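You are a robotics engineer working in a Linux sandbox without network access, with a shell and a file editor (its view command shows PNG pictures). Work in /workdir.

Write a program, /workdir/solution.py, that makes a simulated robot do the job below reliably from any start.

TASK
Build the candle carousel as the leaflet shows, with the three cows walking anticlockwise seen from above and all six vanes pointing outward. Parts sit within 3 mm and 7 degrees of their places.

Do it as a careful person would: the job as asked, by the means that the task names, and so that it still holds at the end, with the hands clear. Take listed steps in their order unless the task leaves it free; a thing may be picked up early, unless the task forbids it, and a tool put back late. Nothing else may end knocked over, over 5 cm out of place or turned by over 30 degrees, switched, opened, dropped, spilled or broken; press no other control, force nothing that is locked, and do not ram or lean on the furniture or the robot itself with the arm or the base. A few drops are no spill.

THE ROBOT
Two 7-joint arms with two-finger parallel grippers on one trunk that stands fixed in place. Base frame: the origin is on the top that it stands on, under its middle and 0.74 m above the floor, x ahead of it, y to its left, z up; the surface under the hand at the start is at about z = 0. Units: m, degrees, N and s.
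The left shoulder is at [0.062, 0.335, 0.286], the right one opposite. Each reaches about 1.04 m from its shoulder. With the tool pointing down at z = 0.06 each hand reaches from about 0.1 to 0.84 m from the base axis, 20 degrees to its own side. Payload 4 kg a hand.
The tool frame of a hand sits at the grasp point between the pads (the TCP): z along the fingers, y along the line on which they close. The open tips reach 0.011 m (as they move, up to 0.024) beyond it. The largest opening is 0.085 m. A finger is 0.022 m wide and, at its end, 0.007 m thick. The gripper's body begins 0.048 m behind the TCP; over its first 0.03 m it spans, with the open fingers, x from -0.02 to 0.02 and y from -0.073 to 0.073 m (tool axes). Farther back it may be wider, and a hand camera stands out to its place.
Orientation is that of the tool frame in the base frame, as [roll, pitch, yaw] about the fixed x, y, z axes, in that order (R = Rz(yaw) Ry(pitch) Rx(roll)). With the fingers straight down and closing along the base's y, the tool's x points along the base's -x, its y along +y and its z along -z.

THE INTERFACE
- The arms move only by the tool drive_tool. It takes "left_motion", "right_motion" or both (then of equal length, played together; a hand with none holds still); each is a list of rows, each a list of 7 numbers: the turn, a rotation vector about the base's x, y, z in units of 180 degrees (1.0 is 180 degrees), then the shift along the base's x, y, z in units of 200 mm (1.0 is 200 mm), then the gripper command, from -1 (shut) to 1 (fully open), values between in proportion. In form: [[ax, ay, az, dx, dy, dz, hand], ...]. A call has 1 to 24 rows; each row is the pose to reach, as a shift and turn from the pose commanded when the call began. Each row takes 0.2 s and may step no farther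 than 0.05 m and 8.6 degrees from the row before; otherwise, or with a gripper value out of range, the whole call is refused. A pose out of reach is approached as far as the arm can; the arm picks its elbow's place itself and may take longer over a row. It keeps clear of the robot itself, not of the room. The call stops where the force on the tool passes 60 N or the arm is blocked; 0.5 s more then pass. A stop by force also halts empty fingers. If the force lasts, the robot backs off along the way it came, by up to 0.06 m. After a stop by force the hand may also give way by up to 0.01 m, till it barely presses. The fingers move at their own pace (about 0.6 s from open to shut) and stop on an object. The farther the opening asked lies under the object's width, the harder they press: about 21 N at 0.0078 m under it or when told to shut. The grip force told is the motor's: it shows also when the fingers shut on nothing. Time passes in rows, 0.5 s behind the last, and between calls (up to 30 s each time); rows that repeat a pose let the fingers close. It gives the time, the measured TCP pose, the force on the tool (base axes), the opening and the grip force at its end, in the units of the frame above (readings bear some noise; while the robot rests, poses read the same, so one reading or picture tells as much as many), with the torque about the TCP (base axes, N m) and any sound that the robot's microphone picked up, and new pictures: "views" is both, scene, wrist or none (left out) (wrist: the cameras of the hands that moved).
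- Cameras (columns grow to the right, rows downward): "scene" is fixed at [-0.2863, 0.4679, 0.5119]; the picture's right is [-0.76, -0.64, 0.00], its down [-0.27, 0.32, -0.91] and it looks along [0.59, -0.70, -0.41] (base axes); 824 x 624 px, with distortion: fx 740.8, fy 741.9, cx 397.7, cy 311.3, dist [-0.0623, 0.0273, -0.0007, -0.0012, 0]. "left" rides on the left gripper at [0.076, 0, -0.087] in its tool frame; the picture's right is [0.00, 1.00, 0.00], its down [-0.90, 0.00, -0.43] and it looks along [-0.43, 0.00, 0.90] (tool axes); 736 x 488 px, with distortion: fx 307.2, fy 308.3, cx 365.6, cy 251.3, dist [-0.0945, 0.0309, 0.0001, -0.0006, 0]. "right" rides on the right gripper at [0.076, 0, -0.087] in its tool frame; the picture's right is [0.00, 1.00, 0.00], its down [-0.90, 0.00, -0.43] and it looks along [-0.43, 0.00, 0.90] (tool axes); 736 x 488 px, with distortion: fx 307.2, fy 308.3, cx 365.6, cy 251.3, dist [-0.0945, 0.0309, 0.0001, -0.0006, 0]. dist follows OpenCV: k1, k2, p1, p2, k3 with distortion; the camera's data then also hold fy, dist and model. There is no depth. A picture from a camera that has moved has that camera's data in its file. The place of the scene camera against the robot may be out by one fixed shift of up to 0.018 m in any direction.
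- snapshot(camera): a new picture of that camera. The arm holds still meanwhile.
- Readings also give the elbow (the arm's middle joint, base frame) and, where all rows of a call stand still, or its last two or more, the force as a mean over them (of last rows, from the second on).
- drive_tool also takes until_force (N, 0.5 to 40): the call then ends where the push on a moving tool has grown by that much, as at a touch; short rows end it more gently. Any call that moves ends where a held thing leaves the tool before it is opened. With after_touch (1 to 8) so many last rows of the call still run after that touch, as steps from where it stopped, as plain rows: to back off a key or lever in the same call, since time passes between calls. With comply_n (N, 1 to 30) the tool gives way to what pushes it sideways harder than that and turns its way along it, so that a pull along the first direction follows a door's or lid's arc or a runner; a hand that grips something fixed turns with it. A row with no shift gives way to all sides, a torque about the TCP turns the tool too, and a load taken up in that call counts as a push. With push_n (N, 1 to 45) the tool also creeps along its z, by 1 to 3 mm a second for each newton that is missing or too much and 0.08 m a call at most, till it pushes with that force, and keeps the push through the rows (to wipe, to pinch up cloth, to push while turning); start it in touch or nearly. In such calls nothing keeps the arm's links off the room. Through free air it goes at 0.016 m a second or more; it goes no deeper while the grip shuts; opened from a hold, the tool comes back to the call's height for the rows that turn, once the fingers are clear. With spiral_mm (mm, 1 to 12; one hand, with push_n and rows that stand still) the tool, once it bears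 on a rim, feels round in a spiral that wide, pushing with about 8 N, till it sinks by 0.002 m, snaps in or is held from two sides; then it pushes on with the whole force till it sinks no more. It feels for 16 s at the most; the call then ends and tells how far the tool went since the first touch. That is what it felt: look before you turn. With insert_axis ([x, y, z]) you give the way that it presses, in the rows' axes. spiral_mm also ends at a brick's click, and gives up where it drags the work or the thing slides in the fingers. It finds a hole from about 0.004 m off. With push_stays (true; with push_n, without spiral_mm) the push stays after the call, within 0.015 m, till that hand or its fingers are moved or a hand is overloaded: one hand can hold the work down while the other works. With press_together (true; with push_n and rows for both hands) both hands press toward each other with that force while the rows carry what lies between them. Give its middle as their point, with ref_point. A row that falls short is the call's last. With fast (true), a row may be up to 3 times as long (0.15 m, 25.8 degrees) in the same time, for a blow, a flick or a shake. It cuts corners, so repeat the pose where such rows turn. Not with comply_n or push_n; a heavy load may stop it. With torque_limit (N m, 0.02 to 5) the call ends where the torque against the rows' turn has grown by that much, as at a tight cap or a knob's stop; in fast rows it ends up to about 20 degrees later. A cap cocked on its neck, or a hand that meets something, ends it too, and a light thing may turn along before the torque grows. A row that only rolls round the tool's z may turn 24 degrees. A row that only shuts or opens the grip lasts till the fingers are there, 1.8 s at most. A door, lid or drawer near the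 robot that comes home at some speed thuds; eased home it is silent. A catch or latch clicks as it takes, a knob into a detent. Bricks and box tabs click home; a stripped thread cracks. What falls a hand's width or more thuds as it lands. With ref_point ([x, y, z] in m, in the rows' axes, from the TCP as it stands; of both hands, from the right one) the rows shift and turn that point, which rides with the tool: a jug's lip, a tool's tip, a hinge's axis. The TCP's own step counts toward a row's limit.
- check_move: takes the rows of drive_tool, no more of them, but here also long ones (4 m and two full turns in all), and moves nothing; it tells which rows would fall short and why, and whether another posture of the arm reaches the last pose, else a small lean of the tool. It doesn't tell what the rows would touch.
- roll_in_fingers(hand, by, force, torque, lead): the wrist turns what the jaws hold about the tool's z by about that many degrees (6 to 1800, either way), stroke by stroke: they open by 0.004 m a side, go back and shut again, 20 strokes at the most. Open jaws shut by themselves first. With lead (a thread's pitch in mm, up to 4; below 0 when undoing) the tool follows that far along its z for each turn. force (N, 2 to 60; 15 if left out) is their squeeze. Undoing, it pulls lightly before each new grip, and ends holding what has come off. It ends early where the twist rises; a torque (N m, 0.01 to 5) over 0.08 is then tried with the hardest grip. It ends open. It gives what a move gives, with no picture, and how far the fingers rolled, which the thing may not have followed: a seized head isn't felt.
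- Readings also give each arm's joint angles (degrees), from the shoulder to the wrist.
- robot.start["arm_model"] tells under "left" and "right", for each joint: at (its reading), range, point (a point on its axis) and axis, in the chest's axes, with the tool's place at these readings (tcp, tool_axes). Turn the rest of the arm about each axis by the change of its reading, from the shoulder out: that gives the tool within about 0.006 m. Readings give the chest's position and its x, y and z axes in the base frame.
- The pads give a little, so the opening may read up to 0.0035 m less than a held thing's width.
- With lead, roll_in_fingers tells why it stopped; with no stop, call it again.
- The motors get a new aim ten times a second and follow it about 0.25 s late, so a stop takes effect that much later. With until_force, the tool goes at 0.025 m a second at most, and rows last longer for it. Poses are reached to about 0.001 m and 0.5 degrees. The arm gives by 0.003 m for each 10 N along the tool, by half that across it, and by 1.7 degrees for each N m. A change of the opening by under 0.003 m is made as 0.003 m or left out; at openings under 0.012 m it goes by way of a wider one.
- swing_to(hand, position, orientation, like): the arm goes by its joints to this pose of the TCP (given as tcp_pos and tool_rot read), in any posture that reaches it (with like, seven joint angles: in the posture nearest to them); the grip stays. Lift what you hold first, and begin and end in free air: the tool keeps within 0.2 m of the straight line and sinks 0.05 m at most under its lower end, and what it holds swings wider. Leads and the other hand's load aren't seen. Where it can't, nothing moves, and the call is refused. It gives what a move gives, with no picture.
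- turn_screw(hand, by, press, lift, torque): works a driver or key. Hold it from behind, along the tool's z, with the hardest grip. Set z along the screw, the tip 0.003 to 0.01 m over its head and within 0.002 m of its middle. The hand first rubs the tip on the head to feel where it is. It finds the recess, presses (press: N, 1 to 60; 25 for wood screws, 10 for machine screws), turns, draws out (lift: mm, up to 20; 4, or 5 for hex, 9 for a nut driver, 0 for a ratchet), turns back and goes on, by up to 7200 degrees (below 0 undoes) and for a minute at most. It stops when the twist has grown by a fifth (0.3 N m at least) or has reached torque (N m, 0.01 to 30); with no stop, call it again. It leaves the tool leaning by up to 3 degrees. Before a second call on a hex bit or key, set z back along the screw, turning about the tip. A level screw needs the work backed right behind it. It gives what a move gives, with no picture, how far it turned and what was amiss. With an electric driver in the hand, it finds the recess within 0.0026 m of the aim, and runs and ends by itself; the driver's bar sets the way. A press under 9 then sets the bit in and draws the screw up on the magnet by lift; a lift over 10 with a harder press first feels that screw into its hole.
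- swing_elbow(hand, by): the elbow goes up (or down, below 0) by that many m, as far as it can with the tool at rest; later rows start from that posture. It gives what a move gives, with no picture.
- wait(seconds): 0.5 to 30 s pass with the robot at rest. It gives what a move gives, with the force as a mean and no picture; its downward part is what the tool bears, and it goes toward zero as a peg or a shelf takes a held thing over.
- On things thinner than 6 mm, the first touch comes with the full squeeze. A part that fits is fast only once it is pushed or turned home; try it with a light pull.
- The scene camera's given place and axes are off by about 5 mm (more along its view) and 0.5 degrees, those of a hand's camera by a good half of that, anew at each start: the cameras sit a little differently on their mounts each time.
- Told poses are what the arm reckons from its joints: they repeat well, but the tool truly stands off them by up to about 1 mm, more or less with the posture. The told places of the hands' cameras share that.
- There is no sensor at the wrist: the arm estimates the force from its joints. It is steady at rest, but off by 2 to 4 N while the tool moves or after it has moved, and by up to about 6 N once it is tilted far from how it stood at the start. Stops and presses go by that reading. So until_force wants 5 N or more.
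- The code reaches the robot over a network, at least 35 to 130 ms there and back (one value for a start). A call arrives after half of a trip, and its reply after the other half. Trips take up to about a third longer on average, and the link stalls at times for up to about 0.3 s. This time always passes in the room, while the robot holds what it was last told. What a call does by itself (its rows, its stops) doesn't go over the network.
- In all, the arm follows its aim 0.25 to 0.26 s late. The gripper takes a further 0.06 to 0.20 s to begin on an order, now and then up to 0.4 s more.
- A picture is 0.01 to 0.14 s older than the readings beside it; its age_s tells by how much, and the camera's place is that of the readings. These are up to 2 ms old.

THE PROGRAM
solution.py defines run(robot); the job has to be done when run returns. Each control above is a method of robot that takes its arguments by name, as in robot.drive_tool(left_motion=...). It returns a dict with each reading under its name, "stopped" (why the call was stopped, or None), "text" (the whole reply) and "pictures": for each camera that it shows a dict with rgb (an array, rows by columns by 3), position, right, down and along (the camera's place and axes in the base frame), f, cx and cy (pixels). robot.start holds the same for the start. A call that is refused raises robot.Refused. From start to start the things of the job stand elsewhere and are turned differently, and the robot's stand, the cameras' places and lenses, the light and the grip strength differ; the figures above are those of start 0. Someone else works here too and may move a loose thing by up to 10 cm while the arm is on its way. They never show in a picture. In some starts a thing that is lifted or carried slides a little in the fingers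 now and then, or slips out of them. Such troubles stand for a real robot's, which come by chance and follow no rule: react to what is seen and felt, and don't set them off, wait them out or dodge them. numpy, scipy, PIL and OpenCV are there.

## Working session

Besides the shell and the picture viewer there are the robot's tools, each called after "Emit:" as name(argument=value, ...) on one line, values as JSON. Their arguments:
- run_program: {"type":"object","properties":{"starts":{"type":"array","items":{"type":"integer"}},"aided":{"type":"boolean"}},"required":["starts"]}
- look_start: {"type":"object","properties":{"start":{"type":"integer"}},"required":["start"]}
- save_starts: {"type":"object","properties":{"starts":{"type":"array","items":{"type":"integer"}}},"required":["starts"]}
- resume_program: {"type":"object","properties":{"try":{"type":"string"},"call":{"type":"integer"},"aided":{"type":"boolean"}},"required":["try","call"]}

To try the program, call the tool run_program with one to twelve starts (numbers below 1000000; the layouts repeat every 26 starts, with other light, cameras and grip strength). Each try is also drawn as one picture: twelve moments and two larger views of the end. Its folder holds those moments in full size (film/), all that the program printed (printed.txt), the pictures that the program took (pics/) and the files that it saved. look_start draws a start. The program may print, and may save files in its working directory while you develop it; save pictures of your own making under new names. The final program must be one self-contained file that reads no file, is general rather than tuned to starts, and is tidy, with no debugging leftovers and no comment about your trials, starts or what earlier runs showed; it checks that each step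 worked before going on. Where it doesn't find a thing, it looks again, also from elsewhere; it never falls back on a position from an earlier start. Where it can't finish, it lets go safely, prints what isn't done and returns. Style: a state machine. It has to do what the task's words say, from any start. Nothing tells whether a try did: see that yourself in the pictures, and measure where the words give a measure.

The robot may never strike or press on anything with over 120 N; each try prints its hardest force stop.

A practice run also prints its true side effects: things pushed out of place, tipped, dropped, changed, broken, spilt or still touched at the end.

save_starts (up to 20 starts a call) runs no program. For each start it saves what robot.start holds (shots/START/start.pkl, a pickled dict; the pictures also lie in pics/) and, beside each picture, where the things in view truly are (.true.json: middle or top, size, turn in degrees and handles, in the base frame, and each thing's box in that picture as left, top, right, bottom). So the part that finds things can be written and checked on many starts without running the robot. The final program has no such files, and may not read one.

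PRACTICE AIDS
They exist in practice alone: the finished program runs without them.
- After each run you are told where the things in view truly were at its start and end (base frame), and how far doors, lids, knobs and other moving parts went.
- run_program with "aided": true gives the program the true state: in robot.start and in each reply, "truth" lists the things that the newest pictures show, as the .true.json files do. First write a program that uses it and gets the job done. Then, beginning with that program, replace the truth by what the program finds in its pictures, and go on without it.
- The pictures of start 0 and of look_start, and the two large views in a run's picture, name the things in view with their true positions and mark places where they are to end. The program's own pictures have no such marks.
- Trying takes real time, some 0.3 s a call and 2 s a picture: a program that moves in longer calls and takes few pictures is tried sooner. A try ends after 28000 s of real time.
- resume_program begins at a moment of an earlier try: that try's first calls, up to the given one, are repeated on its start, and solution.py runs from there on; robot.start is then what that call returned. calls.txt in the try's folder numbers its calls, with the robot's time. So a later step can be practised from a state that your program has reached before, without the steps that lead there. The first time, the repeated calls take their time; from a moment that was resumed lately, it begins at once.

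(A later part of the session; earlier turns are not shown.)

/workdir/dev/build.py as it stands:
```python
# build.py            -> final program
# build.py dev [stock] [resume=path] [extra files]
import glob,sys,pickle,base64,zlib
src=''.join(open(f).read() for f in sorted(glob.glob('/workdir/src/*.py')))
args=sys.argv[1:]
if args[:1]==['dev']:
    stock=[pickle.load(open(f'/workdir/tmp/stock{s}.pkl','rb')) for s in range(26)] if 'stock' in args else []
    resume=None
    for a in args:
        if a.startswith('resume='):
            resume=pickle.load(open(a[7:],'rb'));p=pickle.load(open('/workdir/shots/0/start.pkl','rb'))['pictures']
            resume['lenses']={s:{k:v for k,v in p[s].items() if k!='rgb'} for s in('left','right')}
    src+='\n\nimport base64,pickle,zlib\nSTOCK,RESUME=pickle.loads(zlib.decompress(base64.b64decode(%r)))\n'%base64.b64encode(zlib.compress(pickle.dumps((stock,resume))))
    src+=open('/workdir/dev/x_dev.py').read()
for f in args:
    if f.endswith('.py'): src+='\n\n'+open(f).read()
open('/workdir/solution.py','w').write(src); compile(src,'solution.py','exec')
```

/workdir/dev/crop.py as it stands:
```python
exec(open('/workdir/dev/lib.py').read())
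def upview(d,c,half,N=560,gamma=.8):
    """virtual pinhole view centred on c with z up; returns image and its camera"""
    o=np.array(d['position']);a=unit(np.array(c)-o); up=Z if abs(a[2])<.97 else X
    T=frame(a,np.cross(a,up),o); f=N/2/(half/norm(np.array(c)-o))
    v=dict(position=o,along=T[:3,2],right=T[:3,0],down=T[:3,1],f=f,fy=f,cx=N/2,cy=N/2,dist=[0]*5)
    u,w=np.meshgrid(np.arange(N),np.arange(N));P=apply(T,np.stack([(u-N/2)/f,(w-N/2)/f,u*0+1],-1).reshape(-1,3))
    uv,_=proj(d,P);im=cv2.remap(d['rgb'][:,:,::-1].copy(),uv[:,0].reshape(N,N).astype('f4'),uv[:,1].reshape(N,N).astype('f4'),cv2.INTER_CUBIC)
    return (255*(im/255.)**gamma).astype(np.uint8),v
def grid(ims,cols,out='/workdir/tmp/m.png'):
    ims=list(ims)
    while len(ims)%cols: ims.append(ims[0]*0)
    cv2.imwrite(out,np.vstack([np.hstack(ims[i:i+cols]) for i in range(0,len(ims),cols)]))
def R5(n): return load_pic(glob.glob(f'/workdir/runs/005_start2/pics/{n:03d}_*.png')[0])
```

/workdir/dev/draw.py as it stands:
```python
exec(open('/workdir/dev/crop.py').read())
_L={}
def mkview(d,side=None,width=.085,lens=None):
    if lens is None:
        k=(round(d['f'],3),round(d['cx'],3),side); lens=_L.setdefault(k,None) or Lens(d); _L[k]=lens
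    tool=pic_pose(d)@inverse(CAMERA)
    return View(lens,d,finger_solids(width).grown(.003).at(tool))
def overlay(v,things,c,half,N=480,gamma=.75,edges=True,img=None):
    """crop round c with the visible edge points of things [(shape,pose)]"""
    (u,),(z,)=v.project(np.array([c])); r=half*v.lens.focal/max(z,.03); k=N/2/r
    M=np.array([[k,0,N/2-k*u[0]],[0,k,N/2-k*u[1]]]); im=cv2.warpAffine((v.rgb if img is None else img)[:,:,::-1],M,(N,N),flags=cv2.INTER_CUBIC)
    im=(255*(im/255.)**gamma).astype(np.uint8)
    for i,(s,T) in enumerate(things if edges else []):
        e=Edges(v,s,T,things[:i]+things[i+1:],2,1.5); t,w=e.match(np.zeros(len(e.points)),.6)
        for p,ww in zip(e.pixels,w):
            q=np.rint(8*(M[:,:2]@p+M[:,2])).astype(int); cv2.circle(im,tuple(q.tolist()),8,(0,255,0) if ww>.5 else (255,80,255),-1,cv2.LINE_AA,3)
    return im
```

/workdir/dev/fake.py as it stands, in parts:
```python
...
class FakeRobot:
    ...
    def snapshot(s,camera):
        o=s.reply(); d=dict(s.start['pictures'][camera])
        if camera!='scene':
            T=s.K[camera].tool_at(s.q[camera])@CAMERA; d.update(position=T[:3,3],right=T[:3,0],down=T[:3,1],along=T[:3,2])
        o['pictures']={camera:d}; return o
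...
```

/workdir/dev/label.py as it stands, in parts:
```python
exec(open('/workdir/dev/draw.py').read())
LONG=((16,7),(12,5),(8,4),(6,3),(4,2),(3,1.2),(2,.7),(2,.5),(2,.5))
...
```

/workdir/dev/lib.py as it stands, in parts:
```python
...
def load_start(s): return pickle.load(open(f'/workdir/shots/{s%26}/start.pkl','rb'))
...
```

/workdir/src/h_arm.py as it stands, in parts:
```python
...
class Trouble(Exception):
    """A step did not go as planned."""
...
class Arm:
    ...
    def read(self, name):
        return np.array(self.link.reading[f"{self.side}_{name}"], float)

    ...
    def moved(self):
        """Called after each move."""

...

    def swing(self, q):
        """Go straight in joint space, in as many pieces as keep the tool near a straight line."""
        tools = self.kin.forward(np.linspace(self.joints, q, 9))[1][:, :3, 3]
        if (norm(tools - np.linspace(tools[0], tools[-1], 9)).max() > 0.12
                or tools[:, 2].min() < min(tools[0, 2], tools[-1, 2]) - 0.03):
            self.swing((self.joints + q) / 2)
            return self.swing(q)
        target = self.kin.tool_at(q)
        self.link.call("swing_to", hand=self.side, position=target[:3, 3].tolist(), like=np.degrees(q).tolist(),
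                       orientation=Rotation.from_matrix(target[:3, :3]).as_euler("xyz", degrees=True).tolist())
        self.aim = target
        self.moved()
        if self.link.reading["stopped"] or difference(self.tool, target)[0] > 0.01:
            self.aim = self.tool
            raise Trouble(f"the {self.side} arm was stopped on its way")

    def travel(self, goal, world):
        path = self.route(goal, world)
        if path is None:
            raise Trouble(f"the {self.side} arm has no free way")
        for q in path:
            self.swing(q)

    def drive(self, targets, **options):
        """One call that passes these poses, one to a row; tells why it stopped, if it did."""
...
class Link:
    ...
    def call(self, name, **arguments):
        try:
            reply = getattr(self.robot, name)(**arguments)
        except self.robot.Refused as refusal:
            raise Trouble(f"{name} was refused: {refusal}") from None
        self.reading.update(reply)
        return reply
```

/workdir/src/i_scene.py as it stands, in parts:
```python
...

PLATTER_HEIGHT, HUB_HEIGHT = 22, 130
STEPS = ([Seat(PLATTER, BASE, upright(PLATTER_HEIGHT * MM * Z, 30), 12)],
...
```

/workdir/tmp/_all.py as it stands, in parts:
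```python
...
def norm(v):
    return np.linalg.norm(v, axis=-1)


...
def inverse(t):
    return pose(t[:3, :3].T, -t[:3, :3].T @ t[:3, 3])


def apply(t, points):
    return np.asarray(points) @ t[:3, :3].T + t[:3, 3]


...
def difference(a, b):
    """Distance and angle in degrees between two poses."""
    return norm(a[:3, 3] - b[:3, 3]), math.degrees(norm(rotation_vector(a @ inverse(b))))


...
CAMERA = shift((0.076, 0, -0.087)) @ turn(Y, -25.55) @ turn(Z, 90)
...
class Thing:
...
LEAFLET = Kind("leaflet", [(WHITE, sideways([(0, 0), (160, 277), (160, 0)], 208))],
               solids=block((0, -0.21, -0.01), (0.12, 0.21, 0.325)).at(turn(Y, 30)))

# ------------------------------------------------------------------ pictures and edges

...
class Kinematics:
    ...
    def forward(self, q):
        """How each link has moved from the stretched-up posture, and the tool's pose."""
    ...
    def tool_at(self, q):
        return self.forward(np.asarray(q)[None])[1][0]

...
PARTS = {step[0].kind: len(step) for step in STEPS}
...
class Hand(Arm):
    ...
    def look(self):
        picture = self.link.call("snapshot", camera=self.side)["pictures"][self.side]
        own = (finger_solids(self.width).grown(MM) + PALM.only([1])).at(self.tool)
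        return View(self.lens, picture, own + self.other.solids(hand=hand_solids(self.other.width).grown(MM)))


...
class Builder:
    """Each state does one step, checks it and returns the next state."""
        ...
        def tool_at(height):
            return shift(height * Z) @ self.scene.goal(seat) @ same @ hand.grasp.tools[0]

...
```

```bash
cd /workdir && cut -c1-200 runs/010_start2/log.txt; python3 dev/build.py dev resume=runs/009_start0/state0121.pkl
```

```text
[6 24s 18r] init aim [-0.  0. -0.] tool-aim [-0.05  0.05 -0.24] cam-aim [0.3  0.51 0.14] seen-aim [0.3  0.51 0.14] [ 0.05 -0.16 -0.22]
[8 26s 20r] hold aim [-0.  0. -0.] tool-aim [-0.05 -0.05 -0.24] cam-aim [0.3  0.5  0.14] seen-aim [0.34 0.51 0.16] [ 0.03 -0.16 -0.21]
[10 27s 21r] hold aim [-0.  0. -0.] tool-aim [-0.05 -0.05 -0.24] cam-aim [0.3  0.51 0.14] seen-aim [0.34 0.52 0.15] [ 0.03 -0.16 -0.22]
[12 28s 23r] hold aim [-0.  0. -0.] tool-aim [-0.05 -0.05 -0.24] cam-aim [0.3  0.52 0.14] seen-aim [0.33 0.52 0.14] [ 0.03 -0.17 -0.22]
[14 29s 24r] small aim [ 0.3  0.  -0. ] tool-aim [-0.35 -0.05 -0.24] cam-aim [-0.    0.5   0.14] seen-aim [0.04 0.52 0.16] [ 0.03 -0.17 -0.22]
[16 30s 26r] small aim [ 0.6  0.  -0. ] tool-aim [ 0.45 -0.25 -0.04] cam-aim [ 0.96  0.46 -0.03] seen-aim [0.88 0.42 0.12] [ 0.01 -0.15 -0.19]
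[18 31s 27r] small aim [ 0.9  0.  -0. ] tool-aim [-0.05 -0.25 -0.14] cam-aim [ 0.57  0.49 -0.04] seen-aim [0.43 0.45 0.06] [ 0.02 -0.15 -0.21]
[20 32s 28r] small aim [ 1.2  0.  -0. ] tool-aim [-0.35 -0.25 -0.14] cam-aim [ 0.27  0.49 -0.04] seen-aim [0.15 0.43 0.1 ] [ 0.01 -0.14 -0.22]
[22 33s 30r] small aim [ 0.9  0.  -0. ] tool-aim [-0.05 -0.25 -0.14] cam-aim [ 0.57  0.49 -0.04] seen-aim [0.44 0.43 0.07] [ 0.02 -0.14 -0.21]
[24 34s 31r] small aim [ 0.6  0.  -0. ] tool-aim [ 0.25 -0.25 -0.14] cam-aim [ 0.87  0.49 -0.04] seen-aim [0.73 0.41 0.06] [ 0.03 -0.14 -0.21]
[26 35s 33r] small aim [ 0.3  0.  -0. ] tool-aim [-0.55 -0.15 -0.44] cam-aim [0.1  0.56 0.04] seen-aim [-0.15  0.57 -0.  ] [ 0.03 -0.16 -0.23]
[28 36s 34r] small aim [-0.  0. -0.] tool-aim [-0.15 -0.25 -0.14] cam-aim [0.51 0.53 0.13] seen-aim [0.33 0.51 0.09] [ 0.04 -0.17 -0.23]
[30 37s 35r] small aim [-0.   0.3 -0. ] tool-aim [-0.15 -0.55 -0.24] cam-aim [0.51 0.24 0.13] seen-aim [0.35 0.22 0.1 ] [ 0.05 -0.16 -0.21]
[32 38s 37r] small aim [-0.   0.6 -0. ] tool-aim [-0.15 -0.75 -0.14] cam-aim [ 0.51 -0.07  0.13] seen-aim [ 0.35 -0.09  0.09] [ 0.05 -0.16 -0.25]
[34 39s 38r] small aim [-0.   0.9 -0. ] tool-aim [ 0.15  0.15 -0.34] cam-aim [ 0.58  0.5  -0.05] seen-aim [0.47 0.64 0.12] [ 0.04 -0.16 -0.22]
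[36 40s 40r] small aim [-0.   1.2 -0. ] tool-aim [ 0.05 -0.15 -0.34] cam-aim [ 0.58  0.22 -0.15] seen-aim [0.46 0.32 0.04] [ 0.04 -0.13 -0.22]
[38 41s 41r] small aim [-0.   0.9 -0. ] tool-aim [ 0.05  0.15 -0.34] cam-aim [ 0.58  0.51 -0.05] seen-aim [0.44 0.63 0.05] [ 0.03 -0.15 -0.21]
[40 42s 43r] small aim [-0.   0.6 -0. ] tool-aim [ 0.05  0.45 -0.34] cam-aim [ 0.58  0.83 -0.05] seen-aim [0.46 0.94 0.07] [ 0.02 -0.15 -0.2 ]
[42 42s 44r] small aim [-0.   0.3 -0. ] tool-aim [-0.05 -0.35 -0.34] cam-aim [ 0.31 -0.15 -0.17] seen-aim [0.28 0.13 0.01] [ 0.04 -0.15 -0.23]
[44 43s 46r] small aim [-0.  0. -0.] tool-aim [-0.05  0.15 -0.44] cam-aim [ 0.41  0.23 -0.17] seen-aim [0.32 0.52 0.02] [ 0.04 -0.15 -0.22]
[46 45s 48r] rep5 aim [ 0.13 -0.13  0.64] tool-aim [-0.38  0.08  0.12] cam-aim [0.27 0.66 0.4 ] seen-aim [0.14 0.67 0.35] [ 0.05 -0.17 -0.22]
[48 47s 50r] rep5 aim [ 0.23 -0.67  1.  ] tool-aim [-0.48  0.72 -0.25] cam-aim [0.16 1.19 0.05] seen-aim [ 0.03  1.17 -0.  ] [ 0.05 -0.17 -0.22]
[50 49s 52r] rep5 aim [1.53 0.28 0.3 ] tool-aim [ 0.31 -0.53  0.36] cam-aim [0.95 0.1  0.75] seen-aim [0.82 0.08 0.58] [ 0.01 -0.18 -0.19]
[52 51s 54r] rep5 aim [ 0.27 -0.34  0.34] tool-aim [ 0.08  0.4  -0.18] cam-aim [ 0.62  1.07 -0.19] seen-aim [0.62 0.94 0.26] [ 0.03 -0.15 -0.21]
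[54 52s 56r] rep5 aim [-2.06 -0.56 -0.91] tool-aim [ 0.    0.01 -0.44] cam-aim [ 0.34  0.49 -0.15] seen-aim [ 0.4   0.47 -0.01] [ 0.05 -0.16 -0.24]
[56 54s 58r] rep5 aim [-2.79 -1.11 -1.22] tool-aim [-0.26  0.76  0.18] cam-aim [0.38 1.1  0.16] seen-aim [0.13 1.13 0.28] [ 0.04 -0.15 -0.2 ]
[58 56s 59r] updown aim [0.29 0.73 0.  ] tool-aim [ 0.16  0.32 -0.14] cam-aim [ 0.77  0.95 -0.03] seen-aim [0.58 0.81 0.19] [ 0.05 -0.14 -0.2 ]
[60 58s 62r] updown aim [-0.09  0.96  0.  ] tool-aim [-0.26  0.19 -0.44] cam-aim [ 0.15  0.74 -0.33] seen-aim [ 0.21  0.63 -0.23] [ 0.09 -0.14 -0.23]
[62 60s 63r] updown aim [-0.47  0.25  0.  ] tool-aim [-0.09  0.21 -0.44] cam-aim [ 0.43  0.71 -0.33] seen-aim [ 0.38  0.71 -0.29] [ 0.07 -0.15 -0.21]
[64 61s 65r] updown aim [0.63 0.07 0.  ] tool-aim [ 0.01  0.29 -0.14] cam-aim [ 0.23  0.8  -0.13] seen-aim [0.28 0.83 0.15] [ 0.05 -0.14 -0.21]
[66 63s 68r] updown aim [-0.52 -0.65  0.  ] tool-aim [-0.53  0.1  -0.54] cam-aim [ 0.06  0.65 -0.21] seen-aim [-0.01  0.69 -0.18] [ 0.09 -0.13 -0.25]
[68 65s 69r] updown aim [-0.32  0.15  0.  ] tool-aim [-0.23 -0.3  -0.34] cam-aim [0.38 0.23 0.07] seen-aim [0.27 0.27 0.1 ] [ 0.07 -0.15 -0.25]
[70 66s 71r] updown aim [-0.71 -0.15  0.  ] tool-aim [-0.05 -0.3  -0.44] cam-aim [ 0.56  0.15 -0.12] seen-aim [ 0.4   0.24 -0.12] [ 0.07 -0.15 -0.24]
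[72 68s 74r] updown aim [-0.11  0.38  0.  ] tool-aim [-0.04  0.17 -0.34] cam-aim [ 0.37  0.52 -0.23] seen-aim [ 0.38  0.51 -0.07] [ 0.06 -0.14 -0.24]
[74 70s 75r] diag aim [0.15 0.25 0.  ] tool-aim [-0.1   0.6  -0.04] cam-aim [0.23 1.03 0.05] seen-aim [0.3  1.05 0.15] [ 0.04 -0.16 -0.22]
[76 71s 77r] diag aim [-0.46 -0.09  0.  ] tool-aim [-0.1   0.04  0.56] cam-aim [0.32 0.48 0.37] seen-aim [0.41 0.55 0.57] [ 0.06 -0.16 -0.25]
[78 73s 79r] diag aim [0.55 1.05 0.  ] tool-aim [-0.4   0.21 -0.24] cam-aim [0.22 0.43 0.26] seen-aim [0.04 0.49 0.24] [ 0.06 -0.14 -0.23]
[80 75s 81r] diag aim [-0.88  1.06  0.  ] tool-aim [ 0.23  0.29 -0.64] cam-aim [ 0.77  0.65 -0.45] seen-aim [ 0.57  0.69 -0.26] [ 0.06 -0.15 -0.22]
[82 76s 83r] diag aim [0.94 0.55 0.  ] tool-aim [-0.5   0.4  -0.04] cam-aim [0.12 0.84 0.07] seen-aim [0.1  0.87 0.16] [ 0.05 -0.14 -0.21]
[84 78s 85r] diag aim [ 0.19 -0.22  0.  ] tool-aim [-0.54  0.07 -0.04] cam-aim [-0.01  0.11  0.16] seen-aim [-0.07  0.28  0.34] [ 0.05 -0.17 -0.25]
[86 79s 86r] diag aim [1.02 1.37 0.  ] tool-aim [-0.07  0.28  0.06] cam-aim [0.25 0.4  0.36] seen-aim [0.36 0.54 0.52] [ 0.06 -0.16 -0.22]
[88 81s 88r] diag aim [1.26 0.92 0.  ] tool-aim [-0.01 -0.37 -0.44] cam-aim [ 0.32  0.25 -0.34] seen-aim [ 0.11  0.23 -0.14] [ 0.07 -0.15 -0.22]
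[88 81s 88r] END 0
```

Emit:
resume_program(try="009_start0", call=121)

```text
start 0: the program ran to its end; ended at 187 s after 3 calls; force stops 0; side effects: mill cow is still touched; picture: runs/011_start0/film.png
truly, at the start (base frame, m): carousel base middle [0.292, -0.096, 0.009], turned -92.0 degrees; carousel platter middle [0.295, 0.171, 0.084], turned -106.0 degrees; wooden cow middle [0.391, -0.397, 0.02], turned 27.0 degrees; wooden cow middle [0.168, -0.295, 0.016], turned -176.0 degrees; wooden cow middle [0.353, 0.017, 0.007], turned -49.0 degrees; carousel pillar middle [0.41, -0.244, 0.082], turned -90.0 degrees; carousel candle middle [0.233, -0.302, 0.045], turned -90.0 degrees; carousel pillar middle [0.41, -0.3, 0.082], turned -90.0 degrees; carousel candle middle [0.293, -0.301, 0.045], turned -90.0 degrees; carousel crossbar middle [0.338, 0.145, 0.006], turned -80.0 degrees; carousel hub middle [0.106, -0.077, 0.013], turned -100.0 degrees; carousel vane middle [0.444, 0.142, 0.029], turned 0.0 degrees; carousel vane middle [0.426, 0.218, 0.01], turned -169.0 degrees; carousel vane middle [0.439, -0.034, 0.029], turned -169.0 degrees; carousel vane middle [0.183, -0.119, 0.01], turned 76.0 degrees; carousel vane middle [0.444, -0.11, 0.029], turned 0.0 degrees
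truly, at the end (base frame, m): carousel base middle [0.292, -0.096, 0.009], turned -92.0 degrees; carousel platter middle [0.292, -0.096, 0.087], turned -152.0 degrees; wooden cow middle [0.323, -0.096, 0.044], turned 87.0 degrees; wooden cow middle [0.168, -0.295, 0.016], turned -176.0 degrees; wooden cow middle [0.354, 0.016, 0.237], turned -48.0 degrees; carousel pillar middle [0.41, -0.244, 0.082], turned -90.0 degrees; carousel candle middle [0.233, -0.302, 0.045], turned -90.0 degrees; carousel pillar middle [0.41, -0.3, 0.082], turned -90.0 degrees; carousel candle middle [0.293, -0.301, 0.045], turned -90.0 degrees; carousel crossbar middle [0.338, 0.145, 0.006], turned -80.0 degrees; carousel hub middle [0.106, -0.077, 0.013], turned -100.0 degrees; carousel vane middle [0.444, 0.142, 0.029], turned 0.0 degrees; carousel vane middle [0.426, 0.218, 0.01], turned -169.0 degrees; carousel vane middle [0.439, -0.034, 0.029], turned -169.0 degrees; carousel vane middle [0.183, -0.119, 0.01], turned 76.0 degrees; carousel vane middle [0.444, -0.11, 0.029], turned 0.0 degrees
Trouble: swing_to was refused: it found no way there; nothing moved
built 2 troubles 1 calls 123 real 174
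```

```bash
cd /workdir && cut -c1-700 runs/011_start0/log.txt
```

```text
[121 182s 165r] EXAMINE 
[122 182s 166r]   sight cow [ 0.27 -0.34  0.23] mm [-0.16 -0.59 -0.22] deg sup 0.81 cov 0.78
[122 182s 169r] PASS_ON cost 3.75 w42 o56 z[ 0.    0.26 -0.97] x[0.   0.97 0.26] tip[ 2.35  1.55 16.3 ]
[123 187s 174r]   REFUSED swing_to {'hand': 'left', 'position': [0.3190531573977484, 0.12616052393536592, 0.08384280549444356], 'like': [10.493713798590617, 51.859764099290004, 19.41697952056119, 116.88973399777117, -57.57647786276839, 77.89333840191247, 128.61001128982332], 'orientation': [129.52223404638144, -34.239289812571826, -56.194435467663865]} swing_to was refused: it found no way there; nothing moved [array([  56.4,   19.3,   -3.8,   93.2,   15.3,   70.3, -107.2]), array([  4.2, -18. ,   0.2,  80. ,   0. , 100. ,  21. ])]
[123 187s 174r] TROUBLE swing_to was refused: it found no way there; nothing moved
[123 187s 174r] END 2
```

```bash
cd /workdir && python3 - <<'E'
p='/workdir/src/h_arm.py';s=open(p).read()
a=s.index("    def swing(self, q):");b=s.index("    def travel(self")
s=s[:a]+'''    def swing(self, q):
        """Go straight in joint space, in as many pieces as keep the tool near a straight line."""
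        tools = self.kin.forward(np.linspace(self.joints, q, 9))[1][:, :3, 3]
        straight = (norm(tools - np.linspace(tools[0], tools[-1], 9)).max() < 0.12
                    and tools[:, 2].min() > min(tools[0, 2], tools[-1, 2]) - 0.03)
        target = self.kin.tool_at(q)
        if straight:
            try:
                self.link.call("swing_to", hand=self.side, position=target[:3, 3].tolist(), like=np.degrees(q).tolist(),
                               orientation=Rotation.from_matrix(target[:3, :3]).as_euler("xyz", degrees=True).tolist())
            except Trouble:
                if np.abs(q - self.joints).max() < 0.15:
                    raise
                straight = False
        if not straight:
            self.swing((self.joints + q) / 2)
            return self.swing(q)
        self.aim = target
        self.moved()
        if self.link.reading["stopped"] or difference(self.tool, target)[0] > 0.01:
            self.aim = self.tool
            raise Trouble(f"the {self.side} arm was stopped on its way")

'''+s[b:]
open(p,'w').write(s)
p='/workdir/src/i_scene.py';s=open(p).read()
s=s.replace("PLATTER_HEIGHT, HUB_HEIGHT = 22, 130","PLATTER_HEIGHT, HUB_HEIGHT = 23.6, 130")
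open(p,'w').write(s)
E
python3 dev/build.py dev resume=runs/009_start0/state0121.pkl
```

```text
(no output)
```

Emit:
resume_program(try="009_start0", call=121)

```text
start 0: the program ran to its end; ended at 267 s after 58 calls; force stops 0; side effects: none; picture: runs/012_start0/film.png
truly, at the start (base frame, m): carousel base middle [0.292, -0.096, 0.009], turned -92.0 degrees; carousel platter middle [0.295, 0.171, 0.084], turned -106.0 degrees; wooden cow middle [0.391, -0.397, 0.02], turned 27.0 degrees; wooden cow middle [0.168, -0.295, 0.016], turned -176.0 degrees; wooden cow middle [0.353, 0.017, 0.007], turned -49.0 degrees; carousel pillar middle [0.41, -0.244, 0.082], turned -90.0 degrees; carousel candle middle [0.233, -0.302, 0.045], turned -90.0 degrees; carousel pillar middle [0.41, -0.3, 0.082], turned -90.0 degrees; carousel candle middle [0.293, -0.301, 0.045], turned -90.0 degrees; carousel crossbar middle [0.338, 0.145, 0.006], turned -80.0 degrees; carousel hub middle [0.106, -0.077, 0.013], turned -100.0 degrees; carousel vane middle [0.444, 0.142, 0.029], turned 0.0 degrees; carousel vane middle [0.426, 0.218, 0.01], turned -169.0 degrees; carousel vane middle [0.439, -0.034, 0.029], turned -169.0 degrees; carousel vane middle [0.183, -0.119, 0.01], turned 76.0 degrees; carousel vane middle [0.444, -0.11, 0.029], turned 0.0 degrees
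truly, at the end (base frame, m): carousel base middle [0.292, -0.096, 0.009], turned -92.0 degrees; carousel platter middle [0.292, -0.096, 0.087], turned -152.0 degrees; wooden cow middle [0.323, -0.096, 0.044], turned 87.0 degrees; wooden cow middle [0.168, -0.295, 0.016], turned -176.0 degrees; wooden cow middle [0.276, -0.069, 0.044], turned -152.0 degrees; carousel pillar middle [0.41, -0.244, 0.082], turned -90.0 degrees; carousel candle middle [0.233, -0.302, 0.045], turned -90.0 degrees; carousel pillar middle [0.41, -0.3, 0.082], turned -90.0 degrees; carousel candle middle [0.293, -0.301, 0.045], turned -90.0 degrees; carousel crossbar middle [0.342, 0.237, 0.006], turned -81.0 degrees; carousel hub middle [0.106, -0.077, 0.013], turned -100.0 degrees; carousel vane middle [0.444, 0.142, 0.029], turned 0.0 degrees; carousel vane middle [0.426, 0.218, 0.01], turned -169.0 degrees; carousel vane middle [0.439, -0.034, 0.029], turned -169.0 degrees; carousel vane middle [0.183, -0.119, 0.01], turned 76.0 degrees; carousel vane middle [0.444, -0.11, 0.029], turned 0.0 degrees
Trouble: no cow can be reached
built 3 troubles 1 calls 178 real 106
```

```bash
cd /workdir && sed -e 's/np.float64//g' runs/012_start0/log.txt | cut -c1-520
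```

```text
[121 182s 0r] EXAMINE 
[122 182s 2r]   sight cow [ 0.2  -0.4   0.31] mm [-0.14 -0.62 -0.39] deg sup 0.80 cov 0.79
[122 182s 4r] PASS_ON cost 3.75 w42 o56 z[ 0.    0.26 -0.97] x[0.   0.97 0.26] tip[ 2.35  1.55 16.3 ]
[123 187s 9r]   REFUSED swing_to {'hand': 'left', 'position': [0.3190066264242061, 0.12617608478532494, 0.08382087479531597], 'like': [10.494568910304423, 51.860565913258256, 19.41675020046944, 116.89413674053822, -57.5725634121685, 77.88834167548755, 128.68890665519956], 'orientation': [129.55632215826301, -34.294195168905, -56.258457116633174]} swing_to was refused: it found no way there; nothing moved [array([  56.4,   19.4,   -3.9,   93.1,   15.3,   70.4, -107.3]), array([  4.2, -18. ,   0.2,  80. ,   0. , 100.
[136 221s 49r] EXAMINE 
[137 221s 50r]   sight cow [-0.16  0.04  0.61] mm [-0.7   0.05 -0.53] deg sup 0.66 cov 0.54
[137 221s 50r] INSERT seat 2 cost 0.47 w42 o56 z[-0.    0.27 -0.96] x[-0.01  0.96  0.27] tip[ 1.84  1.49 16.1 ]
[147 244s 76r]   measure: part [ 0.17  1.23 -0.74] mm [ 1.4  -0.37  0.14] deg parent [-0.95 -0.87  0.38] mm [-0.29 -0.78 -0.98] deg [0.72 0.89] | off goal [-1.01  0.86 16.35] mm [ 0.58 -0.76  1.21] deg
[153 248s 81r]   measure: part [ 0.43 -0.35 -0.14] mm [-0.07 -0.08 -0.12] deg parent [-0.2  -0.15 -0.14] mm [-0.56 -0.55  0.21] deg [0.77 0.91] | off goal [ 0.16 -0.95 13.34] mm [-0.57 -0.26 -0.01] deg
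[159 251s 86r]   measure: part [-0.36 -0.12  0.05] mm [0.19 0.26 0.82] deg parent [0.21 0.42 0.09] mm [ 0.24 -0.09  0.11] deg [0.77 0.93] | off goal [-0.17  0.59 12.28] mm [0.58 0.   1.15] deg
[164 255s 90r]    step [ 0.91 -0.17  8.9 ] mm [-0.42 -0.19 -0.2 ] deg lag [0.02 0.34 0.47] F [0.4 0.6 0.1]
[165 256s 91r]    step [0.54 0.82 6.89] mm [-0.42 -0.19 -0.2 ] deg lag [ 0.82 -0.36 -0.03] F [0.5 1.1 1.3]
[166 257s 92r]    step [0.63 0.77 5.7 ] mm [-0.42 -0.19 -0.2 ] deg lag [ 0.72 -0.36  0.27] F [0.2 2.  1.6]
[167 258s 94r]    step [0.54 0.82 4.49] mm [-0.42 -0.19 -0.2 ] deg lag [ 0.82 -0.36  0.57] F [0.1 1.6 0.7]
[168 258s 95r]    step [0.5  0.73 3.2 ] mm [-0.42 -0.19 -0.2 ] deg lag [ 0.82 -0.26  0.77] F [0.2 0.8 1. ]
[169 259s 96r]    step [0.5  0.72 1.1 ] mm [-0.42 -0.19 -0.2 ] deg lag [ 0.82 -0.26  0.17] F [ 0.8 -0.2  1.8]
[170 260s 97r]    step [0.29 0.46 0.7 ] mm [-0.42 -0.09 -0.17] deg lag [0.82 0.04 1.27] F [-0.1  0.   3.6]
[171 261s 98r]    step [0.2  0.04 0.4 ] mm [-0.32 -0.19 -0.2 ] deg lag [0.72 0.54 2.47] F [-0.6 -0.2  6.7]
[172 262s 98r]    step [ 0.23 -0.5   0.01] mm [-0.32  0.01 -0.15] deg lag [0.32 0.94 3.57] F [0.  1.2 8.1]
[173 262s 99r]    step [ 0.17 -0.88 -0.3 ] mm [-0.42  0.01 -0.15] deg lag [0. 0. 0.] F [-0.8  1.6 10.8]
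[175 262s 101r]   measure: part [-0.11  0.64  0.72] mm [ 1.03 -0.21 -0.3 ] deg parent [-0.21 -0.3   0.71] mm [0.2  0.19 1.48] deg [0.74 0.63] | off goal [-1.07 -0.42 -0.44] mm [ 0.87 -0.15 -1.93] deg
[178 267s 105r] CHOOSE 
[178 267s 106r] TROUBLE no cow can be reached
[178 267s 106r] END 3
```

```bash
cd /workdir && cat >> dev/draw.py <<'E'
def calls(run):
    f=open(f'/workdir/runs/{run}/calls.pkl','rb');o=[]
    while True:
        try:o.append(pickle.load(f))
        except EOFError:return o
def snap(run,n):
    """view, things, data of a saved snapshot"""
    d=pickle.load(open(f'/workdir/runs/{run}/snap{n:04d}.pkl','rb'));st=d['state'];i=int(d['side']=='right')
    class R: start=dict(load_start(0),**d['reading'])
    b=Builder(R);K={k.name:k for k in list(globals().values()) if isinstance(k,Kind)}
    b.scene.things=[Thing(K[n],T) for n,T in st['things']];h=b.hands[i];h.lens.offset,h.lens.table_tone=st['lens'][i],st['tones'][i]
    b.link.call=lambda *a,**k:{'pictures':{d['side']:d['picture']}}
    return h.look(),b.scene.things,d
def snaps(run): return [int(f[-8:-4]) for f in sorted(glob.glob(f'/workdir/runs/{run}/snap*.pkl'))]
def show(run,ns,half=.06,N=480,cols=4,centre=None,edges=True,later=True):
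    ims=[];al=snaps(run)
    for n in ns:
        v,th,d=snap(run,n);held=[h['part'] for h in d['state']['hands'] if h['part'] is not None]
        tool=v.told@inverse(CAMERA);c=centre if centre is not None else th[held[0]].middle if held else min((t.middle for t in th if t.kind in PARTS),key=lambda m:norm(m-apply(tool,.06*Z)))
        img=v.rgb.copy();img[v.free==0]=(img[v.free==0]*.75+[0,0,50]).astype('u1')
        im=overlay(v,[(t.shape,t.place) for t in th if norm(t.middle-c)<.13 and t.kind is not LEAFLET],c,half,N,edges=edges,img=img);cv2.putText(im,f"{n} {d['side']}",(5,18),0,.6,(0,255,255),2);ims.append(im)
    grid(ims,min(cols,len(ims)))
E
cat > tmp/dbg.py <<'E'
exec(open('/workdir/dev/draw.py').read())
C=calls('012_start0')
for n,name,k,r in C:
    if n in(132,133,134,135,172,173): print(n,name,r['text'][:600].replace('\n',' | '),'\n')
print([ (k,v) for k,v in C[-3][3].items() if k!='text'][:40])
print(snaps('012_start0'));show('012_start0',snaps('012_start0')[:8],.045)
E
python3 tmp/dbg.py | cut -c1-1500
```

```text
132 snapshot taken 

133 drive_tool clock: 216.6 | left_tcp_pos: [0.3188, 0.1263, 0.0835] | left_tool_rot: [129.6, -34.1, -56.3] | left_wrist_force: [-2.7, 3.4, -0.6] | left_torque: [-0.1, -0.39, 0.63] | left_gripper_width: 0.035 | left_finger_force: 20.7 | left_joint angles: [12.1, 52.1, 21.6, 117.0, -58.2, 79.2, 129.3] | left_elbow: [0.3871, 0.2658, 0.542] | right_tcp_pos: [0.3208, 0.0728, 0.0944] | right_tool_rot: [131.3, 32.5, -121.3] | right_wrist_force: [-1.7, -3.7, 2.0] | right_torque: [0.16, -0.34, -0.52] | right_gripper_width: 0.0559 | right_finger_force: 0.1 | right_joint angles: [22.0, 50.2, -4.3, 107.2, -66.1, 59.5, -76.7] | right_elbow: [0.361, -0 

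134 drive_tool clock: 218.3 | left_tcp_pos: [0.3187, 0.1263, 0.0835] | left_tool_rot: [129.6, -34.1, -56.4] | left_wrist_force: [-2.8, 3.0, -0.4] | left_mean force: [-2.83, 3.12, -0.4] | left_torque: [-0.06, -0.37, 0.54] | left_gripper_width: 0.035 | left_finger_force: 21.2 | left_joint angles: [12.1, 52.1, 21.6, 116.9, -58.1, 79.2, 129.3] | left_elbow: [0.3871, 0.2658, 0.542] | right_tcp_pos: [0.3212, 0.0725, 0.0945] | right_tool_rot: [131.4, 32.5, -121.3] | right_wrist_force: [-1.2, -3.6, 2.3] | right_mean force: [-1.47, -3.78, 2.29] | right_torque: [0.18, -0.39, -0.43] | right_gripper_width: 0.0426 | right_finger_force: 20.5 | right_joint 

135 drive_tool clock: 219.5 | left_tcp_pos: [0.3187, 0.1263, 0.0835] | left_tool_rot: [129.6, -34.1, -56.4] | left_wrist_force: [-2.5, 3.0, -0.5] | left_mean force: [-2.57, 2.99, -0.44] | left_torque: [-0.06, -0.38, 0.59] | left_gripper_width: 0.049 | left_finger_force: 0.1 | left_joint angles: [12.1, 52.2, 21.6, 116.9, -58.1, 79.2, 129.3] | left_elbow: [0.3879, 0.266, 0.5422] | right_tcp_pos: [0.3211, 0.0725, 0.0944] | right_tool_rot: [131.4, 32.5, -121.3] | right_wrist_force: [-1.6, -3.8, 2.3] | right_mean force: [-1.63, -3.76, 2.31] | right_torque: [0.18, -0.37, -0.45] | right_gripper_width: 0.0426 | right_finger_force: 20.6 | right_joint 

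172 drive_tool clock: 261.5 | left_tcp_pos: [0.2732, 0.0361, 0.0564] | left_tool_rot: [-158.6, -16.9, -151.5] | left_wrist_force: [1.3, 2.1, -0.1] | left_torque: [-0.2, 0.05, 0.02] | left_gripper_width: 0.0201 | left_finger_force: 0.1 | left_joint angles: [32.1, 32.3, -1.8, 137.5, 85.0, -23.4, 27.7] | left_elbow: [0.2529, 0.2149, 0.642] | right_tcp_pos: [0.2735, -0.0658, 0.0724] | right_tool_rot: [-179.8, -13.9, -62.2] | right_wrist_force: [-1.8, 1.9, 8.1] | right_torque: [-0.11, -0.2, 0.22] | right_gripper_width: 0.0426 | right_finger_force: 21.1 | right_joint angles: [63.7, 31.2, 3.2, 119.0, 16.2, 38.5, -136.6] | right_elbow: [0.1609, -0 

173 drive_tool clock: 262.2 | left_tcp_pos: [0.2732, 0.0361, 0.0564] | left_tool_rot: [-158.6, -16.9, -151.5] | left_wrist_force: [1.3, 2.2, -0.1] | left_torque: [-0.21, 0.04, 0.02] | left_gripper_width: 0.0201 | left_finger_force: 0.0 | left_joint angles: [32.1, 32.3, -1.8, 137.5, 85.0, -23.4, 27.7] | left_elbow: [0.2529, 0.2149, 0.642] | right_tcp_pos: [0.2734, -0.0655, 0.0721] | right_tool_rot: [-179.8, -13.8, -62.2] | right_wrist_force: [-2.6, 2.3, 10.8] | right_torque: [-0.16, -0.2, 0.23] | right_gripper_width: 0.0426 | right_finger_force: 20.4 | right_joint angles: [63.7, 31.2, 3.2, 119.1, 16.2, 38.4, -136.5] | right_elbow: [0.1609,  

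[('stopped', None), ('clock', 263.2), ('left_tcp_pos', [0.2732, 0.0361, 0.0564]), ('left_tool_rot', [-158.6, -16.9, -151.5]), ('left_wrist_force', [1.4, 2.1, -0.1]), ('left_torque', [-0.21, 0.05, 0.01]), ('left_gripper_width', 0.0201), ('left_finger_force', 0.0), ('left_joint angles', [32.1, 32.3, -1.8, 137.5, 85.0, -23.4, 27.7]), ('left_elbow', [0.2529, 0.2149, 0.642]), ('right_tcp_pos', [0.2734, -0.0654, 0.0722]), ('right_tool_rot', [-179.8, -13.7, -62.2]), ('right_wrist_force', [-1.9, 2.5, 6.5]), ('right_torque', [-0.08, -0.18, 0.24]), ('right_gripper_width', 0.0426), ('right_finger_force', 20.5), ('right_joint angles', [63.7, 31.2, 3.2, 119.1, 16.2, 38.3, -136.5]), ('right_elbow', [0.1621, -0.1371, 0.6458]), ("right joints allow a turn about the tool's z of", [100.0, -360.0]), ('chest position', [-0.0001, 0.0001, 0.2858]), ('chest axes', [[1.0, 0.0, 0.0], [0.0, 1.0, 0.0], [0.0, 0.0, 1.0]])]
[122, 131, 132, 137, 146, 147, 152, 153, 158, 159, 174, 175]
```

View /workdir/tmp/m.png

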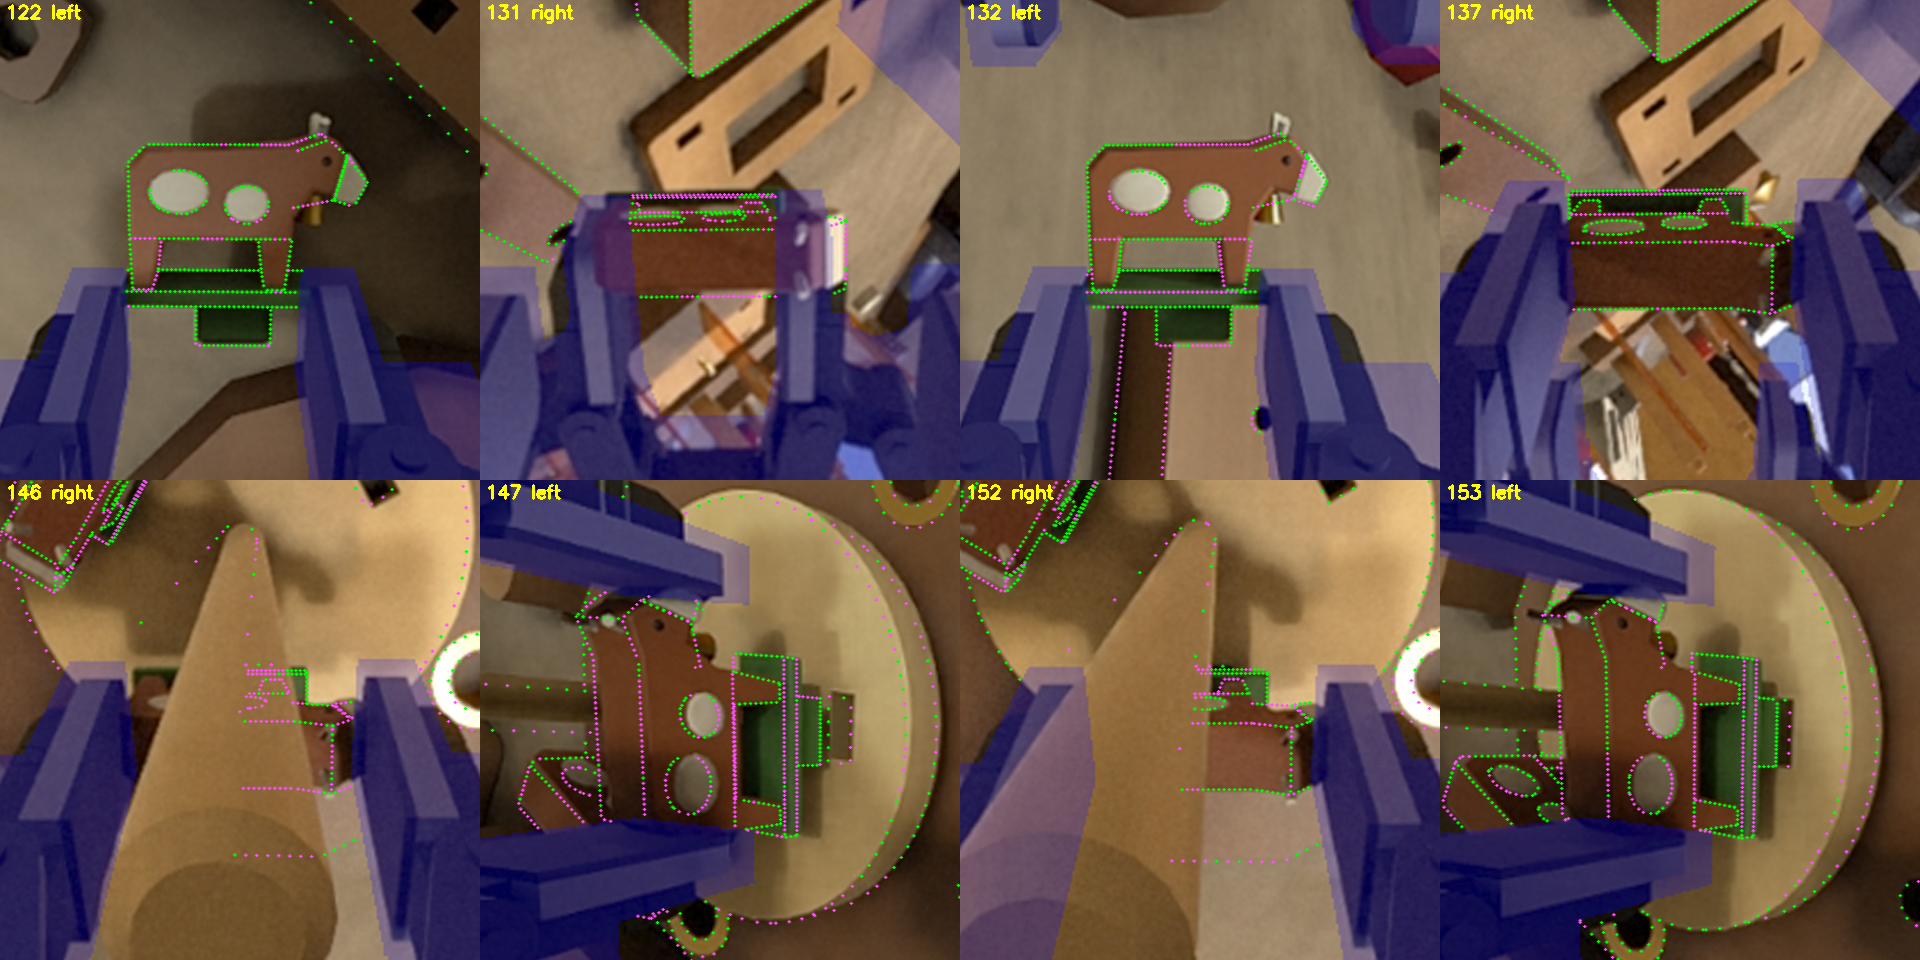

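```bash
cd /workdir && cat > dev/x_where.py <<'E'
def run(robot):
    print(robot.start['text'][:1500])
    robot.snapshot(camera='scene');robot.snapshot(camera='left')
E
python3 dev/build.py dev/x_where.py
```

```text
(no output)
```

Emit:
resume_program(try="009_start2", call=108)

```text
start 2: the program ran to its end; ended at 159 s after 2 calls; force stops 0; side effects: none; picture: runs/013_start2/film.png
truly, at the start (base frame, m): carousel base middle [0.298, -0.084, 0.009], turned -90.0 degrees; carousel platter middle [0.32, 0.219, 0.079], turned -78.0 degrees; wooden cow middle [0.112, -0.01, 0.02], turned -64.0 degrees; wooden cow middle [0.246, -0.184, 0.02], turned 108.0 degrees; wooden cow middle [0.139, -0.078, 0.02], turned 38.0 degrees; carousel pillar middle [0.412, -0.253, 0.082], turned -77.0 degrees; carousel candle middle [0.274, -0.343, 0.045], turned -91.0 degrees; carousel pillar middle [0.425, -0.308, 0.082], turned -77.0 degrees; carousel candle middle [0.334, -0.344, 0.045], turned -91.0 degrees; carousel crossbar middle [0.331, 0.111, 0.006], turned -91.0 degrees; carousel hub middle [0.177, 0.02, 0.013], turned -90.0 degrees; carousel vane middle [0.137, 0.09, 0.01], turned -49.0 degrees; carousel vane middle [0.42, 0.06, 0.029], turned -22.0 degrees; carousel vane middle [0.472, 0.202, 0.01], turned -84.0 degrees; carousel vane middle [0.187, -0.076, 0.009], turned -95.0 degrees; carousel vane middle [0.113, -0.137, 0.01], turned 144.0 degrees
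truly, at the end (base frame, m): carousel base middle [0.298, -0.084, 0.009], turned -90.0 degrees; carousel platter middle [0.298, -0.083, 0.087], turned -90.0 degrees; wooden cow middle [0.112, -0.01, 0.02], turned -64.0 degrees; wooden cow middle [0.246, -0.184, 0.02], turned 108.0 degrees; wooden cow middle [0.312, -0.056, 0.044], turned 150.0 degrees; carousel pillar middle [0.412, -0.253, 0.082], turned -77.0 degrees; carousel candle middle [0.274, -0.343, 0.045], turned -91.0 degrees; carousel candle middle [0.334, -0.344, 0.045], turned -91.0 degrees; carousel crossbar middle [0.331, 0.111, 0.006], turned -91.0 degrees; carousel hub middle [0.177, 0.02, 0.013], turned -90.0 degrees; carousel vane middle [0.137, 0.09, 0.01], turned -49.0 degrees; carousel vane middle [0.42, 0.06, 0.029], turned -22.0 degrees; carousel vane middle [0.472, 0.202, 0.01], turned -84.0 degrees; carousel vane middle [0.187, -0.076, 0.009], turned -95.0 degrees; carousel vane middle [0.113, -0.137, 0.01], turned 144.0 degrees; carousel vane middle [0.328, 0.093, 0.02], turned -59.0 degrees
clock: 158.6
left_tcp_pos: [0.3211, -0.0416, 0.1165]
left_tool_rot: [178.6, -15.4, -119.5]
left_wrist_force: [-1.0, -0.3, -2.7]
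left_torque: [-0.08, -0.19, -0.21]
left_gripper_width: 0.0564
left_finger_force: 0.0
left_joint angles: [25.2, 34.9, -28.4, 105.0, 1.2, 39.7, 70.2]
left_elbow: [0.2779, 0.234, 0.633]
right_tcp_pos: [0.2631, 0.0228, 0.7266]
right_tool_rot: [-115.1, 17.8, -60.2]
right_wrist_force: [-4.1, 1.0, 2.1]
right_torque: [-0.23, -0.22, -0.67]
right_gripper_width: 0.0201
right_finger_force: 0.1
right_joint angles: [17.8, -20.7, -36.3, 72.2, 8.9, 61.6, -130.7]
right_elbow: [-0.083, -0.383, 0.678]
the right upper arm leant on something, up to 42 N
chest position: [-0.0, -0.0001, 0.2858]
chest axes: [[1.0, 0.0, 0.0], [0.0, 1.0, 0.0], [0.0, 0.0, 1.0]]
stops so far: 1
stopped (right hand): the arm was blocked (upper arm on something outside); the commanded pose is now the measured one
```

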